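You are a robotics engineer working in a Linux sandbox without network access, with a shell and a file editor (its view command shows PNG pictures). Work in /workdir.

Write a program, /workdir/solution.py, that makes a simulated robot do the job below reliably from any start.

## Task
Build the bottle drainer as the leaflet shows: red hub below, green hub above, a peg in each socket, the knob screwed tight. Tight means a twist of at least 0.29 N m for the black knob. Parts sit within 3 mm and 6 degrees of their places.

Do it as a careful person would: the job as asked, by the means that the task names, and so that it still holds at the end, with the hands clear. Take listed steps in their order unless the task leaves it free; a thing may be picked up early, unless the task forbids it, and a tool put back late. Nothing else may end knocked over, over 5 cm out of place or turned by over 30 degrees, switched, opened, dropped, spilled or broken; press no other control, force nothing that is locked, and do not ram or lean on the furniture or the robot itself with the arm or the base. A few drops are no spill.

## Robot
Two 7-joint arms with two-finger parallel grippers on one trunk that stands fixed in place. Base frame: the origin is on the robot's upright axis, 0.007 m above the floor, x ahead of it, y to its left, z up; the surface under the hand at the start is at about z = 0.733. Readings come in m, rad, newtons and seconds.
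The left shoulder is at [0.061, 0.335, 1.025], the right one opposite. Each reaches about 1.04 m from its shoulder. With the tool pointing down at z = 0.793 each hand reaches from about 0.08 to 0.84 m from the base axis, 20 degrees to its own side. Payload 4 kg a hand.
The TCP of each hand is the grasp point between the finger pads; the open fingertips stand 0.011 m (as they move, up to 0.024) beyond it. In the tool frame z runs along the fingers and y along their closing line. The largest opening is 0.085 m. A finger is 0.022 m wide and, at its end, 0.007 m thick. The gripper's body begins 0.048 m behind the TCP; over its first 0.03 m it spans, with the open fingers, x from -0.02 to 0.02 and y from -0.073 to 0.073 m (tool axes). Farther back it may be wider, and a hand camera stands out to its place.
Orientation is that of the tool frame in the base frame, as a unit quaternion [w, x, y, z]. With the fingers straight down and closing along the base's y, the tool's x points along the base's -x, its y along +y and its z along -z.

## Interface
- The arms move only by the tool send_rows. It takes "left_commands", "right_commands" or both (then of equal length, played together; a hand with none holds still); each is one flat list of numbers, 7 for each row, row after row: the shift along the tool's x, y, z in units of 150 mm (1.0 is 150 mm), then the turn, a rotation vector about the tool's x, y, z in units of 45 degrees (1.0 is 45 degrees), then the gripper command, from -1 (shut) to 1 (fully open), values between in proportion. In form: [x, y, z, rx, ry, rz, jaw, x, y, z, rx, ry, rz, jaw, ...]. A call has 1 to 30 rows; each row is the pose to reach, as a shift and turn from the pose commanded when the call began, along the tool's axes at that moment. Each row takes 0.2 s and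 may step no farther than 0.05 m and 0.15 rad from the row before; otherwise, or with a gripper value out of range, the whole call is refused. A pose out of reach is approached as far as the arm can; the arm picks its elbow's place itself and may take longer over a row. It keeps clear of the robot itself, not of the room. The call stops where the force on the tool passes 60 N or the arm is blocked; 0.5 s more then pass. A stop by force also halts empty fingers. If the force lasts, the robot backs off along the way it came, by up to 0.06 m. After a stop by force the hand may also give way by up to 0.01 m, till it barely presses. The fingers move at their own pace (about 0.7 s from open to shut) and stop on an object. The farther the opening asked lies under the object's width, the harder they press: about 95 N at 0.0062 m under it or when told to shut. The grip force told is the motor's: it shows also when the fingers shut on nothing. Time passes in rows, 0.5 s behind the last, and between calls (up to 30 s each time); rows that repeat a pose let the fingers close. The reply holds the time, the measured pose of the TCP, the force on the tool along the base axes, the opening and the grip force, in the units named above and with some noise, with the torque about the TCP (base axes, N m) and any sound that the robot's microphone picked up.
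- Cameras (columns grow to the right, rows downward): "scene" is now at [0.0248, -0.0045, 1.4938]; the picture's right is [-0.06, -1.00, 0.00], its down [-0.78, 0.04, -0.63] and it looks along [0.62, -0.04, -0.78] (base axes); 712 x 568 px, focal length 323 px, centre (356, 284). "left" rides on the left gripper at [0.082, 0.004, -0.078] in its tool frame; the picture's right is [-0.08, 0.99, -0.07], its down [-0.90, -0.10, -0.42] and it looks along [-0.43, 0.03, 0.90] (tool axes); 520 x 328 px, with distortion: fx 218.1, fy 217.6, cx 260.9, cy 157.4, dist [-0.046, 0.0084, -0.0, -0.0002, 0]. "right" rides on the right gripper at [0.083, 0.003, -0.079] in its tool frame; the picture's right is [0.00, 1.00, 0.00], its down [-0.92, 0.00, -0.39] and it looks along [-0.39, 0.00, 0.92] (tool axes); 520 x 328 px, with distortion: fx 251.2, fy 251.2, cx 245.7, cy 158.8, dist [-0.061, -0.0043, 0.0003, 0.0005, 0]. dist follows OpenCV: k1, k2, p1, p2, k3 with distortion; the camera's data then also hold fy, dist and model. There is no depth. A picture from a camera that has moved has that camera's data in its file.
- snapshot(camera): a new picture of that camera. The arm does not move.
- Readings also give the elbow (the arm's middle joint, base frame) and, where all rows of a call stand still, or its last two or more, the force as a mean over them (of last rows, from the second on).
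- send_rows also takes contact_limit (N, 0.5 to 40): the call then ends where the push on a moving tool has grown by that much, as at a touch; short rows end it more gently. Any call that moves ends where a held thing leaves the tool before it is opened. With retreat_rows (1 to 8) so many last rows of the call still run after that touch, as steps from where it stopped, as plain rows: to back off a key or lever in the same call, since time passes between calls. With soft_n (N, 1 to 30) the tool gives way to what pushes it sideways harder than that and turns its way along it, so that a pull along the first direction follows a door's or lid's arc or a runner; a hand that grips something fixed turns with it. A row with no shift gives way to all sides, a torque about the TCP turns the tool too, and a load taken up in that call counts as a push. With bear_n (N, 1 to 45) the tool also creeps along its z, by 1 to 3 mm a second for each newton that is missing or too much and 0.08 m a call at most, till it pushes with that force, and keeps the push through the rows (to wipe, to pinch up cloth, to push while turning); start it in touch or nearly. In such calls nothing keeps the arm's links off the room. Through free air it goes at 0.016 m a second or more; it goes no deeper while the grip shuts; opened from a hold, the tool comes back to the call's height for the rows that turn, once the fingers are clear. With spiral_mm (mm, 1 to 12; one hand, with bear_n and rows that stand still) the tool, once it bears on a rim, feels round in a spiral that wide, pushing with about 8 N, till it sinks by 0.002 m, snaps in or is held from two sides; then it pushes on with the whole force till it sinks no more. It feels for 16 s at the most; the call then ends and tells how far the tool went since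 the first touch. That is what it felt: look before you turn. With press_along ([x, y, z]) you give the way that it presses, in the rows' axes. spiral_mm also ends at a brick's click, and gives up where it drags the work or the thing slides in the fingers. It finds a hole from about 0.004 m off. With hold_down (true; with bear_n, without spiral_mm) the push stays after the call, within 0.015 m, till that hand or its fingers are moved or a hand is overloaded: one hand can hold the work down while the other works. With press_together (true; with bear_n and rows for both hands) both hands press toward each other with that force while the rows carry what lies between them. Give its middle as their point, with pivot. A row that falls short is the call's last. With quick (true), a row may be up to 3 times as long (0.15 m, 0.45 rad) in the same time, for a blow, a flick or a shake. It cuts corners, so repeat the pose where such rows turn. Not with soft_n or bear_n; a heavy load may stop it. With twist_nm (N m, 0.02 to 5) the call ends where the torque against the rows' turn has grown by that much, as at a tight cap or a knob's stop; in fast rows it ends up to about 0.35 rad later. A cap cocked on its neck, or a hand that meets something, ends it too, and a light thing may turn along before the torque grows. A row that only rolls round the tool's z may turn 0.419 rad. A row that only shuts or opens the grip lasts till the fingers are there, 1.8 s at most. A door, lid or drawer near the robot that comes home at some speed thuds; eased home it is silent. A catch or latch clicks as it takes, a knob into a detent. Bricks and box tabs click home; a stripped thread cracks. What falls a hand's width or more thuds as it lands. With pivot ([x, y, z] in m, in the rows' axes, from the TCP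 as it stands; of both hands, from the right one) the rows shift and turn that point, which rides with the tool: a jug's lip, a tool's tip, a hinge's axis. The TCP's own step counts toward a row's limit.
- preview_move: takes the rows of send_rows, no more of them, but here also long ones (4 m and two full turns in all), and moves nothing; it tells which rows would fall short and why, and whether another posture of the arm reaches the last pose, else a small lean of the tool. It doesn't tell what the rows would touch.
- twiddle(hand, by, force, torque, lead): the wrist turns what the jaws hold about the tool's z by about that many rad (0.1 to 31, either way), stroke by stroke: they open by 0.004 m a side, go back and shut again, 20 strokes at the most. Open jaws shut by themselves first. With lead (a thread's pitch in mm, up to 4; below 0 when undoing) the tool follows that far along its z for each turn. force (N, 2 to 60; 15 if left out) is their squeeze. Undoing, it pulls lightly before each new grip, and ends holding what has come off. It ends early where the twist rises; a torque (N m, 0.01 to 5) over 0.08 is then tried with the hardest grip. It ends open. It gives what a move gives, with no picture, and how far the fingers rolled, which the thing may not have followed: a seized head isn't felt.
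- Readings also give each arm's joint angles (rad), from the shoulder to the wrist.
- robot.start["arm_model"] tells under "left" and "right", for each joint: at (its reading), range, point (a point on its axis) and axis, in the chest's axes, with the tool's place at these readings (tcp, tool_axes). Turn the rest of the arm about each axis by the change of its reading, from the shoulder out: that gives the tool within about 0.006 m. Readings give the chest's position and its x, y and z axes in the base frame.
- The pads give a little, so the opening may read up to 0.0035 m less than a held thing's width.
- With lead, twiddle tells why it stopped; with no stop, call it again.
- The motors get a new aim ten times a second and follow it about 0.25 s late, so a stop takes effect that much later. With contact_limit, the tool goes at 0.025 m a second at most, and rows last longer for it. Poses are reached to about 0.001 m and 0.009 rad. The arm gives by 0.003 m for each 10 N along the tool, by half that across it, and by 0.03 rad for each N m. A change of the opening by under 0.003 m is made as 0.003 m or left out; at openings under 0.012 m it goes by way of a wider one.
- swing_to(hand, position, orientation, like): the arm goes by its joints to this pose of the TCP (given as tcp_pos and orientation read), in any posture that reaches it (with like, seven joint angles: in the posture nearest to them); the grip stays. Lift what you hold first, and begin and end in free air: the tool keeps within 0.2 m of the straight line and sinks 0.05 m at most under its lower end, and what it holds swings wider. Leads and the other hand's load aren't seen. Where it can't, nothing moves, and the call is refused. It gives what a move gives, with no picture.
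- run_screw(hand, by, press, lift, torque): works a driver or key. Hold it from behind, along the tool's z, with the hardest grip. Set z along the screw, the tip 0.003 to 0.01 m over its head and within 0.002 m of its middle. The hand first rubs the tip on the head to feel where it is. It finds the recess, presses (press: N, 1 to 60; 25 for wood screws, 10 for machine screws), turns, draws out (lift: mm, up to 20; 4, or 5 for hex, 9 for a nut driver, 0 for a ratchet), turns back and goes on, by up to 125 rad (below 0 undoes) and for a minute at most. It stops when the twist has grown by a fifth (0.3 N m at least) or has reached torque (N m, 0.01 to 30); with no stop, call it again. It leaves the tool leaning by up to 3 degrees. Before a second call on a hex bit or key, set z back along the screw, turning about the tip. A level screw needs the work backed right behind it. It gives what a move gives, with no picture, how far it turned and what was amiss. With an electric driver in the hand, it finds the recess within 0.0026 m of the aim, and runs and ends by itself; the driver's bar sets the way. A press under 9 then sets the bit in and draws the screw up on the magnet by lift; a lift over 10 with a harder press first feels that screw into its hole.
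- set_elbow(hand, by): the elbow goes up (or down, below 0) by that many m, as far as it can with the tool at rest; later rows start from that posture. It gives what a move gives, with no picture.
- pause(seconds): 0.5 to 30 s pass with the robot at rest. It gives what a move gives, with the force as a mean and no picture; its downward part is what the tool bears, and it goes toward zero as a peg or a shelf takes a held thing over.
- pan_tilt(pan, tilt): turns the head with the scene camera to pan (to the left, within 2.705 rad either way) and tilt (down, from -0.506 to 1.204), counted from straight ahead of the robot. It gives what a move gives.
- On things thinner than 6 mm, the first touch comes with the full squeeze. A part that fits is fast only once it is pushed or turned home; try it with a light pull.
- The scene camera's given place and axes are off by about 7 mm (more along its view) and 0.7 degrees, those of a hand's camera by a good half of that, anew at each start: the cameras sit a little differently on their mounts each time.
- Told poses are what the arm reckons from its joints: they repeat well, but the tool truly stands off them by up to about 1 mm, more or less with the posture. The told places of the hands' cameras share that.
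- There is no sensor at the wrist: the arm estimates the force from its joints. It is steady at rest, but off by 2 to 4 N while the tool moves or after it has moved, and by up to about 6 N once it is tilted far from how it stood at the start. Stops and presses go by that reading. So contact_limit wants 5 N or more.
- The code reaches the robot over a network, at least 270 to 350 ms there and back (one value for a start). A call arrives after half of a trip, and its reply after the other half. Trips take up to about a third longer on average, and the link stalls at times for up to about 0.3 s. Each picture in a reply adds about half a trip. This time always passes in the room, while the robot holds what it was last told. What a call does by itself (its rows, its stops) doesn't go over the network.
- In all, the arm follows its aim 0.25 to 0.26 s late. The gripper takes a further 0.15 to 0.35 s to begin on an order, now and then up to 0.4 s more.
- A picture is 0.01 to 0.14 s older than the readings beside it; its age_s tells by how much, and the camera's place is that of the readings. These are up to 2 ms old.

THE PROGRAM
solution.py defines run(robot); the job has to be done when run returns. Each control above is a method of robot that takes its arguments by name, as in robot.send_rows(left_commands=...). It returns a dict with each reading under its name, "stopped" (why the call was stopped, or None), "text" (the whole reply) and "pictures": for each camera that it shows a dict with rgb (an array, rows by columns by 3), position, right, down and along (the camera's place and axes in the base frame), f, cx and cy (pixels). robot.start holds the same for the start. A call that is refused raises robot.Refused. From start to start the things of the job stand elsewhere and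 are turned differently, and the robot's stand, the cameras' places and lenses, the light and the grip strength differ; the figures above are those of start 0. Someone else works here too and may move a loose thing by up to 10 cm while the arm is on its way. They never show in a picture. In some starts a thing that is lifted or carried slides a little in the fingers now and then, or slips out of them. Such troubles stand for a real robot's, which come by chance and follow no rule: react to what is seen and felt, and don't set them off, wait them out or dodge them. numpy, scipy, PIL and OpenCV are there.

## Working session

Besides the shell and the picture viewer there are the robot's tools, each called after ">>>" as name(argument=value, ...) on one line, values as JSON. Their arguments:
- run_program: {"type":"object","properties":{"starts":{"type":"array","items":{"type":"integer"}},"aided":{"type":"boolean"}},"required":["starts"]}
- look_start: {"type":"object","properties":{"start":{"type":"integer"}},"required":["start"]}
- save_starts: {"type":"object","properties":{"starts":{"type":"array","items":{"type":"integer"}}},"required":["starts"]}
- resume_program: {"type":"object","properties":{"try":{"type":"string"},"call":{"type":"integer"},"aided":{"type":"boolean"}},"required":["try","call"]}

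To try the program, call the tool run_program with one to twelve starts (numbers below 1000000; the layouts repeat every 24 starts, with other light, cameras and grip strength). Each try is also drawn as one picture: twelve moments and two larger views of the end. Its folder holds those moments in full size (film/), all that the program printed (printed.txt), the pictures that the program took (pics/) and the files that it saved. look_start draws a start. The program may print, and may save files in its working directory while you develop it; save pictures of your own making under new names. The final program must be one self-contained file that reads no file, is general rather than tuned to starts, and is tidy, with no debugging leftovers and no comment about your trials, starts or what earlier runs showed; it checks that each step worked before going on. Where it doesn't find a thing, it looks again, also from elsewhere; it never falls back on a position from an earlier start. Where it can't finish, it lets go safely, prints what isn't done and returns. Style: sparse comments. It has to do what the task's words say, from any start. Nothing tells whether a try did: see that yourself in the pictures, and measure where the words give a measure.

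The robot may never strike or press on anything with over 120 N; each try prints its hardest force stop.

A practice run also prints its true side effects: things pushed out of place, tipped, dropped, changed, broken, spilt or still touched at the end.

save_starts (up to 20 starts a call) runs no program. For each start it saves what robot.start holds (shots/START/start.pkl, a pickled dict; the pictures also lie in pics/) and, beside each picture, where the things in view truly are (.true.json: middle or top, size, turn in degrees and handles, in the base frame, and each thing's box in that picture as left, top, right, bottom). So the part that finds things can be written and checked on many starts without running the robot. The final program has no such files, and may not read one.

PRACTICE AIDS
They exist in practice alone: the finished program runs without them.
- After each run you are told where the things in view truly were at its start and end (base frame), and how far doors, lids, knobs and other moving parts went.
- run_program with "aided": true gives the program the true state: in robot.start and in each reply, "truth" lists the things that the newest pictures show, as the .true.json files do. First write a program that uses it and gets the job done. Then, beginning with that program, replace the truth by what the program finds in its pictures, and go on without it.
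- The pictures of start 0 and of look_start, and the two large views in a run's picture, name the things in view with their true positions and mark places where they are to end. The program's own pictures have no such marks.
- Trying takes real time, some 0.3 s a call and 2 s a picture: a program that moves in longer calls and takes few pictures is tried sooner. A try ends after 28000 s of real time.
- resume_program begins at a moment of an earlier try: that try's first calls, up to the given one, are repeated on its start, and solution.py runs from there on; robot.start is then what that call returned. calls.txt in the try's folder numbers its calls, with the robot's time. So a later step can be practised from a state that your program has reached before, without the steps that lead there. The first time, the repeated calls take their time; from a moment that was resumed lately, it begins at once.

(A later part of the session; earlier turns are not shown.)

```bash
cd /workdir && sed -n 1654,2112p solution.py
```

```text
# ---------------------------------------------------------------- the job

REST_DEPTH, REGRIP, TIGHT = 0.03, 0.06, 0.48
ASIDES = 0.001 * np.array([(0, 0), (0, 0), (3, 0), (-3, 0), (0, 2.5), (0, -2.5), (6, 0), (-6, 0)])


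class Job(Bench):
    def __init__(self, robot):
        super().__init__(robot)
        self.screwed = False

    def source(self, thing, pose, grips):
        return Station(pose, thing.seat, grips, self.room(thing), self.shoulders, thing.shape.period)

    def goal(self, thing, seat, grips):
        room = self.room(thing) if thing.root is self.base or thing.seat is None else self.room()
        return Station(seat.holding(thing), seat, grips, room, self.shoulders, seat.period)

    def table_rests(self, thing):
        """Free places on the table, between where things have stood, at which to put a part down."""
        places = np.array([(a + b) / 2 for a, b in combinations_with_replacement(self.places, 2)])
        gaps = self.room(thing).gaps(places, np.eye(3), np.array([[0, 0, 0.03, 0.055]]))[1:].min(0)
        order = np.argsort(norm(places[:, :2] - [0.5, 0], axis=1) - 3 * gaps)
        free = [places[i] for i in order if gaps[i] > 0.005][:3]
        headings = about(UP, rad(np.arange(0, 360, 45)))
        if thing.shape is PEG:
            leans = [R @ about(Y, rad(lean)) for lean in (90, 60, 30) for R in headings]
            return [Seat(TABLE, PEG, p + PEG_RADIUS * UP - R[:, 2] * [0.06, 0.06, 0], R, REST_DEPTH)
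                    for R, p in product(leans, free)]
        rests = [Seat(TABLE, thing.shape, p, np.eye(3), REST_DEPTH) for p in free]
        if thing.shape is KNOB:
            on_flat = headings @ about(Y, np.pi / 2) @ about(UP, KNOB.period / 2)
            rise = KNOB_RADIUS * np.cos(KNOB.period / 2) * thing.scale * UP
            rests += [Seat(TABLE, KNOB, p + rise - 0.02 * R[:, 2], R, REST_DEPTH, KNOB.period)
                      for p, R in product(free, on_flat)]
        return rests

    def rests(self, thing):
        holes = [seat for seat in self.vacant(thing.shape) if seat.host.shape is BLOCK]
        return holes if thing.shape is PEG else self.table_rests(thing)

    def pick(self, things, seats):
        """Takes one of the parts in a grip that suits a seat, the hardest to serve first.

        If no grip does, it takes it in one that suits a rest from which another grip will.
        Gives the arm and the seat or rest, or None.
        """
        part, grips = things[0], grips_for(things[0])
        sources = {self.source(thing, thing, grips): thing for thing in things}
        if part.shape is PEG and part.seat is None:
            sources[self.source(part, part.flipped(), grips)] = part
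        goals, rests = [self.goal(part, seat, grips) for seat in seats], None
        for layer in range(3):
            choices = [transfers(sources, [goal], grips) for goal in goals]
            hardest = max(choices, key=lambda options: options[0][0] if options else 0, default=[])
            options = hardest[:12] * (layer == 0 and len(things) > 1) + sorted(sum(choices, []), key=first)[:25]
            for _, arm, grip, source, taken, goal, left in options:
                if self.approach(arm, sources[source], source, source.poses(grip, taken), goal.poses(grip, left)):
                    sources[source].take_pose(source.thing)
                    self.grasp(arm, sources[source], *source.poses(grip, taken)[1:])
                    return arm, goal.seat
            rests = rests or [self.goal(part, seat, grips) for seat in self.rests(part)]
            goals = [rest for rest in rests if rest not in goals and transfers([rest], goals, grips)]
        return None

    def approach(self, arm, thing, source, taking, leaving):
        """Goes to stand off from the part, provided that the whole way on to its seat is open."""
        (before, at, lifted), (_, home, above) = taking, leaving
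        self.park(self.other(arm))
        arm.set_jaws(source.opening)
        posture = Posture(arm.shoulder, *lifted)
        spheres = np.vstack([arm.spheres, thing_spheres(source.thing.seen_from(*at))])
        carry = Route(self.room(thing), spheres, arm.shoulder, (posture.swing, posture.spin), lifted, above, self.rng)
        return carry.clear and self.travel(arm, before, [at, lifted, *thin([*zip(*carry.poses(0.04, 0.14))], 12), home])

    def grasp(self, arm, thing, grip, lifted):
        expected, in_hand, lift = thing.middle, thing.seen_from(*grip), lifted[0] - grip[0]
        views = [self.link.look(arm.hand)]
        self.verify(thing, views)
        if norm(thing.middle - expected) > 0.006:
            raise Snag(f"the {thing.name} has shifted")
        R = thing.R @ in_hand.R.T
        p = thing.p - R @ in_hand.p
        arm.straight(p - (STAND_OFF - 0.01) * R[:, 2], R, exact=True)
        arm.straight(p, R, 0.01, exact=True, contact_limit=8)
        if norm(arm.pose[0] - p) > 0.004 or not self.track(thing, views + [self.link.look(arm.hand)]):
            arm.back_off()
            raise self.miss(thing.root)
        arm.set_jaws(0.0)
        self.things.remove(thing)
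        thing.take_pose(squeezed(thing.seen_from(*arm.pose)))
        arm.held, thing.seat, thing.fitted = thing, None, False
        arm.straight(arm.aim[0] + lift, step=0.012)
        if self.hold_in_doubt(arm, self.link.look(arm.hand)):
            self.settle_doubt(arm, unit(lift))

    def hold_in_doubt(self, arm, view):
        """Refits the part in the fingers; true if it has slid by more than the hand's own camera can vouch for."""
        if arm.held.shape is KNOB:
            return False
        solids, (p, R), is_peg = self.solids(arm.held), view.tool, arm.held.shape is PEG
        fit = slid = refine(arm.held.placed(p, R), [view], solids, GRIPPED, R, p)
        if is_peg or agreement(fit, [view], solids)[0] < 0.65:
            slid = better(fit, fit_in_grip(fit, view.tool, [view], solids, not is_peg), [view], solids, 0.05)
        arm.held.take_pose((fit if is_peg else slid).seen_from(p, R))
        return agreement(slid, [view], solids)[0] < 0.45 or norm(slid.p - fit.p) > (0.002 if is_peg else 0.01)

    def settle_doubt(self, arm, way_out):
        """A peg is held out for the other hand's camera to measure; another part has to be taken anew."""
        arm.straight(arm.aim[0] + 0.03 * way_out, step=0.012)
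        viewer, side = self.other(arm), np.sign(arm.shoulder[1]) * Y
        held_out = 0.47 * X + 0.14 * side + (self.table + 0.42) * UP, attitude(0 * UP, np.pi)
        if arm.held.shape is not PEG or not self.travel(arm, held_out):
            raise Snag(f"the {arm.held.name} has slid in the fingers")
        views, solids, load = [self.link.look(arm.hand)], self.solids(arm.held), arm.load
        for _ in range(4):
            views.append(self.look_at(load.middle, 0.24, views[1:], [arm.held], viewer, side))
            fits = [fit_in_grip(load, arm.pose, views, solids, may_shift) for may_shift in (False, True)]
            score, fit = surest([load, *fits], views, solids)
            if score > 0.65 and len(views) > 2:
                break
        arm.held.take_pose(fit.seen_from(*arm.pose))
        self.park(viewer)

    def withdraw(self, arm):
        for seat in self.vacant(arm.held.shape):
            if seat.contains(arm.load):
                arm.straight(arm.aim[0] + (seat.depth + HOVER - seat.height(arm.load)) * seat.way_out, step=0.012)

    def bring(self, arm, seats):
        """Brings the held part over the first of the seats that its grip allows, and gives that seat."""
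        self.withdraw(arm)
        self.park(self.other(arm))
        for seat in seats:
            station = self.goal(arm.held, seat, Grips.holding(arm.held))
            cost = station.cost[arm][0] + 0.08 * np.abs(station.spin[arm][0] - sum(arm.wrist))
            for spin in np.argsort(cost):
                _, home, above = station.poses(0, spin)
                if cost[spin] < BLOCKED and self.travel(arm, above, [home]):
                    return seat
        raise Snag(f"the {arm.held.name} can't be brought to its place in this grip")

    def line_up(self, arm, seat, height, aside=(0, 0)):
        """The tool pose that has the held part in line with the seat, that high over its end.

        aside puts it a little off: along the pads (or, with a keyed part, round its axis) and across them.
        """
        goal, load, (along, across) = seat.holding(arm.held), arm.load, aside
        turn = rot(turn_onto(load.axis, goal.axis))
        if seat.period:
            twist = wrap(rotvec(goal.R @ (turn @ load.R).T) @ goal.axis, seat.period)
            turn, along = about(goal.axis, twist + along / SOCKET_RING) @ turn, 0
        R = turn @ arm.pose[1]
        offset = height * seat.way_out + along * np.cross(R[:, 1], seat.way_out) + across * R[:, 1]
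        return goal.p + offset - R @ arm.held.p, R

    def take_aim(self, arm, seat, trial):
        """Fits the held part and the seat to new pictures; after a miss the other hand's camera helps."""
        views, viewer = [self.link.look(arm.hand)], self.other(arm)
        if self.hold_in_doubt(arm, views[0]) or trial == 1 and arm.held.shape is PEG:
            self.settle_doubt(arm, seat.way_out)
            self.bring(arm, [seat])
            views = [self.link.look(arm.hand)]
        if trial and self.rating(seat.host.root, views)[1] < 0.3:
            with suppress(Snag):
                views.append(self.look_at(arm.load.p, 0.28, through=[arm.held], arm=viewer))
            self.park(viewer)
            p, R = arm.pose
            arm.held.take_pose(refine(arm.load, views, self.solids(arm.held), GRIPPED, R, p).seen_from(p, R))
        self.verify(seat.host, views)

    def insert(self, arm, seat):
        for trial, aside in enumerate(ASIDES):
            self.take_aim(arm, seat, trial)
            for clearance in (HOVER - 0.005, 0.008):
                pose = self.line_up(arm, seat, seat.depth + clearance, aside)
                arm.straight(*pose, 0.01, exact=True, contact_limit=12)
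            if self.push_home(arm, seat, aside):
                return
            clear = max(seat.depth, seat.height(arm.load)) + HOVER
            arm.straight(*self.line_up(arm, seat, clear, aside), 0.015, exact=True)
        raise Snag(f"the {arm.held.name} doesn't go in")

    def start_thread(self, arm, seat):
        """Touches the stud's end with the knob's rim, then feels for where the knob sinks below that."""
        self.verify(self.base, [self.link.look(arm.hand)])
        p, R = self.line_up(arm, seat, seat.depth, (0, 0.008))
        arm.straight(p + (HOVER - 0.005) * UP, R, 0.01, exact=True)
        if not arm.straight(p - 0.013 * UP, R, 0.01, exact=True, contact_limit=8):
            arm.held.p += (seat.depth - seat.height(arm.load)) * arm.held.axis
            for aside in disc(0.0034, 0.0017, -X)[:, :2]:
                arm.straight(arm.aim[0] + 0.007 * UP)
                for clearance in (0.007, 0.004):
                    arm.straight(*self.line_up(arm, seat, seat.depth + clearance, aside), exact=True)
                if self.push_home(arm, seat, aside):
                    return self.shift(self.base, self.base.at([*arm.load.p[:2], self.base.p[2]]))
        arm.straight(arm.aim[0] + (HOVER + 0.015) * UP)
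        raise Snag("the knob doesn't go onto the stud")

    def push_home(self, arm, seat, aside=(0, 0)):
        """Lowers the part along the seat till it bears on something; tells whether that is the seat's end."""
        height, headway = seat.height(arm.load), 0.005 if arm.held.shape is PEG else 0.001
        for _ in range(10):
            before, aim = height, min(height, 0) - 0.005
            touched = not arm.straight(*self.line_up(arm, seat, aim, aside), 0.01, exact=True, contact_limit=8)
            height = seat.height(arm.load)
            if height < (-0.0045 if seat.host.root is self.base else -0.012):
                break
            if height > before - headway or height < 0.0015 and (touched or height > aim + 0.002):
                return height < min(seat.depth / 2, 0.008)
        return False

    def release(self, arm, seat):
        thing = arm.held
        thing.take_pose(arm.load if seat is self.base.seats[2] else seat.resting(arm.load))
        arm.held, thing.seat = None, None if seat.host is TABLE else seat
        self.things.append(thing)
        arm.set_jaws(OPENINGS[thing.shape])
        arm.back_off()

    def confirm(self, thing, views):
        """Makes sure that a part sits home in its seat, looking from other places if need be."""
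        self.track(thing, views)
        for _ in range(3):
            solids = self.solids(thing)
            thing.take_pose(in_seat(thing, thing.seat, views, solids))
            ratings = [agreement(thing, some, solids) for some in (views, views[-1:])]
            shown = any(score > LIKELY and seen > 0.5 for score, seen in ratings)
            if shown and self.rating(thing.seat.host, views)[1] > 0.4 and self.is_home(thing):
                thing.fitted = True
                return
            view = self.look_at(thing.middle, 0.24, views, [thing, thing.seat.host])
            views = [*views, self.register(view, self.base)]
        snag = self.miss(thing)
        self.verify(self.base, views)
        raise snag

    def place(self, arm, seats):
        thing, seat = arm.held, self.bring(arm, seats)
        if seat.host is TABLE:
            self.push_home(arm, seat)
            self.release(arm, seat)
            if thing.shape is PEG:
                self.miss(thing)
        elif thing.shape is KNOB:
            self.start_thread(arm, seat)
            self.screw(arm, seat)
        else:
            self.insert(arm, seat)
            self.release(arm, seat)
            if thing.root is self.base:
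                self.confirm(thing, [self.link.look(arm.hand)])

    def free_turn(self, arm, pose, centre, way):
        """How far the hand can go round the knob, clockwise (1) or back (-1)."""
        angles = rad(np.arange(0, 235, 5))
        P, R = circling(pose, centre, way * angles)
        posture = Posture(arm.shoulder, P, R)
        posture.unwind(*arm.wrist)
        strain, gaps = posture.strain(), self.room().gaps(P, R, hand_spheres(REGRIP))
        free = np.all(strain < np.maximum(strain[:, :1] + 0.01, 0.9), 0)
        free &= np.all(gaps > np.minimum(gaps[:, :1] - 0.001, 0.004), 0)
        return angles[np.cumprod(free).sum() - 1]

    def twist(self, arm, centre, step, press):
        """One stroke, bearing down so that the base stays put. Gives the turn made and whether the twist ended it."""
        before = arm.pose[1]
        angle = min(self.free_turn(arm, arm.aim, centre, 1), 27 * step)
        angles = np.append([0, 0], np.linspace(0, angle, int(np.ceil(angle / step - 0.01)) + 1))
        down = unit(0.22 * unit((arm.shoulder - centre) * [1, 1, 0]) - UP)  # a pressing arm gives outward
        if arm.follow(*circling(arm.aim, centre, angles), twist_nm=TIGHT, **arm.bearing(press, down)):
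            arm.ease_off(down)
            return angle, False
        made = (0.3 - rotvec(arm.pose[1] @ before.T)[2]) % (2 * np.pi) - 0.3
        return made, "torque" in str(self.link.readings["stopped"])

    def regrip(self, arm, seat, height):
        """Lets go of the knob, turns back by a whole number of its flats and takes it again."""
        arm.set_jaws(REGRIP)
        self.track(self.base, [self.link.look(arm.hand)])
        p, R = self.line_up(arm, seat, height)
        centre, raised = seat.holding(arm.held).p, (p + 0.008 * UP, R)
        arm.straight(*raised)
        arm.aim = arm.pose
        back = (self.free_turn(arm, (p, R), centre, -1) + 0.01) // KNOB.period * KNOB.period
        arm.follow(*circling(raised, centre, np.linspace(0, -back, int(back / 0.14) + 2)))
        for _ in range(2):
            arm.straight(*circling((p, R), centre, -back), exact=True)
        arm.set_jaws(0.0)

    def screw(self, arm, seat):
        """Screws the knob down till it withstands the twist in a fresh grip, and lets go of it."""
        knob, turned, press, was_stiff = arm.held, 0.0, 32, False
        travel = (STUD_TOP - KNOB_ENTRY - POST_TOP) * knob.scale
        try:
            for _ in range(100):
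                made, stiff = self.twist(arm, seat.holding(knob).p, *((0.06, press) if turned > 25 else (0.14, 12)))
                turned += made
                if seat.height(arm.load) < -travel - 0.005:
                    press = max(0.75 * press, 12)
                elif stiff and was_stiff and made < 0.3 and turned > 20:
                    knob.fitted = True
                if knob.fitted or turned > 65:
                    break
                self.regrip(arm, seat, -min(THREAD_PITCH * turned / (2 * np.pi), travel))
                was_stiff = stiff
        finally:
            if turned > 10 or not arm.has_dropped:
                self.release(arm, seat)
                self.screwed = True

    def study_post(self):
        view = self.look_at(self.base.point(0.16 * UP), 0.17, through=[self.base])
        solids = self.solids(self.base)
        self.base.take_pose(better(self.base, post_yaw(self.base, [view], solids), [view], solids, 0.1))
        self.verify(self.base, [view])
        self.base.take_pose(refine(self.base, [view], self.solids(self.base), [0, 0, 0, 0, 0, 0.05]))

    def inspect(self):
        """Looks over all the pegs once more."""
        views = []
        for _ in range(3):
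            view = self.look_at(self.base.middle, 0.32, views, self.family(self.base))
            views.append(self.register(view, self.base))
            self.verify(self.base, views)
        for peg in [thing for thing in self.things if thing.shape is PEG]:
            self.confirm(peg, views)

    def open_seats(self):
        """The seats that the leaflet's next step has to fill."""
        fitted = {thing.seat: thing for thing in self.things if thing.fitted}
        for seat in self.base.seats:
            if seat not in fitted:
                return [] if seat.takes is KNOB and self.screwed else [seat]
            if sockets := [socket for socket in fitted[seat].seats if socket not in fitted]:
                return sockets
        return []

    def carry(self, things, seats):
        """Takes one of the parts to one of the seats, or to a rest on the way; false if there is no way to."""
        if picked := self.pick(things, seats):
            self.place(picked[0], picked[1:])
        return bool(picked)

    def drag_clear(self, peg):
        """Draws a lying peg lengthwise, under the shut fingertips, to where it can be gripped."""
        grips, touches, options = grips_for(peg), Grips.on_lying_peg(peg, -PEG_RADIUS, 0.0), []
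        for pose, distance in product((peg, peg.flipped()), (0.04, 0.07, 0.1)):
            travel = distance * unit(pose.axis * [1, 1, 0])
            touching = Station(pose, None, touches, self.room(peg), self.shoulders, None, travel)
            options += transfers([touching], [self.source(peg, pose.at(pose.p + travel), grips)], grips)
        for _, arm, touch, touching, spin, _, _ in sorted(options, key=first)[:20]:
            before, (p, R), drawn = touching.poses(touch, spin)
            self.park(self.other(arm))
            arm.set_jaws(0.0)
            if self.travel(arm, before, [(p, R), drawn]):
                for height in (0.006, -0.005):
                    arm.straight(p + height * UP, R, 0.01, exact=True, contact_limit=7)
                arm.straight(arm.aim[0] + drawn[0] - p, step=0.005, **arm.bearing(7, -UP))
                arm.straight(arm.aim[0] + 0.012 * UP)
                arm.back_off()
                self.miss(peg)
                return True
        return False

    def make_way(self, stray):
        """Gives the hand room at a part that has fallen into a tight place."""
        if stray.shape is PEG and abs(stray.axis[2]) < 0.3 and self.drag_clear(stray):
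            return True
        above = [peg for peg in self.things
                 if peg.shape is PEG and peg.fitted and norm((peg.middle - stray.middle)[:2]) < 0.1]
        above.sort(key=lambda peg: norm(peg.top - stray.middle))
        return any(self.carry([peg], self.rests(peg)) for peg in above)

    def install(self, seats):
        loose = [thing for thing in self.things if thing.shape is seats[0].takes and not thing.fitted]
        strays = [thing for thing in loose if thing.root.shape is not BLOCK]
        self.glance()
        if seats[0].takes in BORES:
            self.study_post()
        if self.carry(strays[:1] or loose, seats) or strays and self.make_way(strays[0]):
            return
        if strays:
            self.miss(strays[0])
        raise Snag(f"no way found to bring the {loose[0].name} to its place")

    def note_drops(self):
        for arm in self.arms:
            if arm.has_dropped:
                thing = arm.held
                thing.take_pose(thing.at([*arm.load.middle[:2], self.table], np.eye(3)))
                arm.held = None
                self.things.append(thing)
                self.miss(thing)

    def advance(self):
        """Does what is needed next; true once nothing is left to do."""
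        self.note_drops()
        holder = next((arm for arm in self.arms if arm.held), None)
        if self.base is None:
            self.survey()
        elif self.lost:
            self.locate(self.lost[-1])
        elif holder:
            self.place(holder, self.rests(holder.held) + self.open_seats() + self.table_rests(holder.held))
        elif seats := self.open_seats():
            self.install(seats)
        else:
            self.inspect()
            return True
        return False

    def build(self):
        snags = Counter()
        for _ in range(80):
            try:
                if self.advance():
                    return
            except Snag as snag:
                stage = str(snag), sum(thing.fitted for thing in self.things)
                snags[stage] += 1
                if snags[stage] == 5:
                    return print(f"Giving up: {snag}.")

    def finish(self):
        """Puts down what is still held, takes the hands away and tells what isn't done."""
        for arm in self.arms:
            with suppress(Snag):
                if arm.held and not arm.has_dropped:
                    self.place(arm, self.table_rests(arm.held))
        self.note_drops()
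        with suppress(Snag):
            self.park_both()
        undone = ["red hub", "green hub", "knob"] + ["peg"] * 12
        for thing in self.things:
            if thing.fitted:
                undone.remove(thing.name)
        print(f"Not in place: {', '.join(undone)}." if undone else "The drainer is built and the knob is tight.")


def circling(pose, centre, angles):
    """The pose turned clockwise about the vertical through centre by each of the angles."""
    turns = about(UP, -angles)
    return centre + turns @ (pose[0] - centre), turns @ pose[1]


def squeezed(held):
    """Where the closing pads put a part, in the tool frame."""
    pinch = held.p - (held.p @ held.axis) * held.axis
    held.nudge(-pinch[1] * Y, turn_onto(held.axis, unit(held.axis * [1, 0, 1])), pinch)
    return held


def run(robot):
    job = Job(robot)
    try:
        job.build()
    finally:
        job.finish()
```

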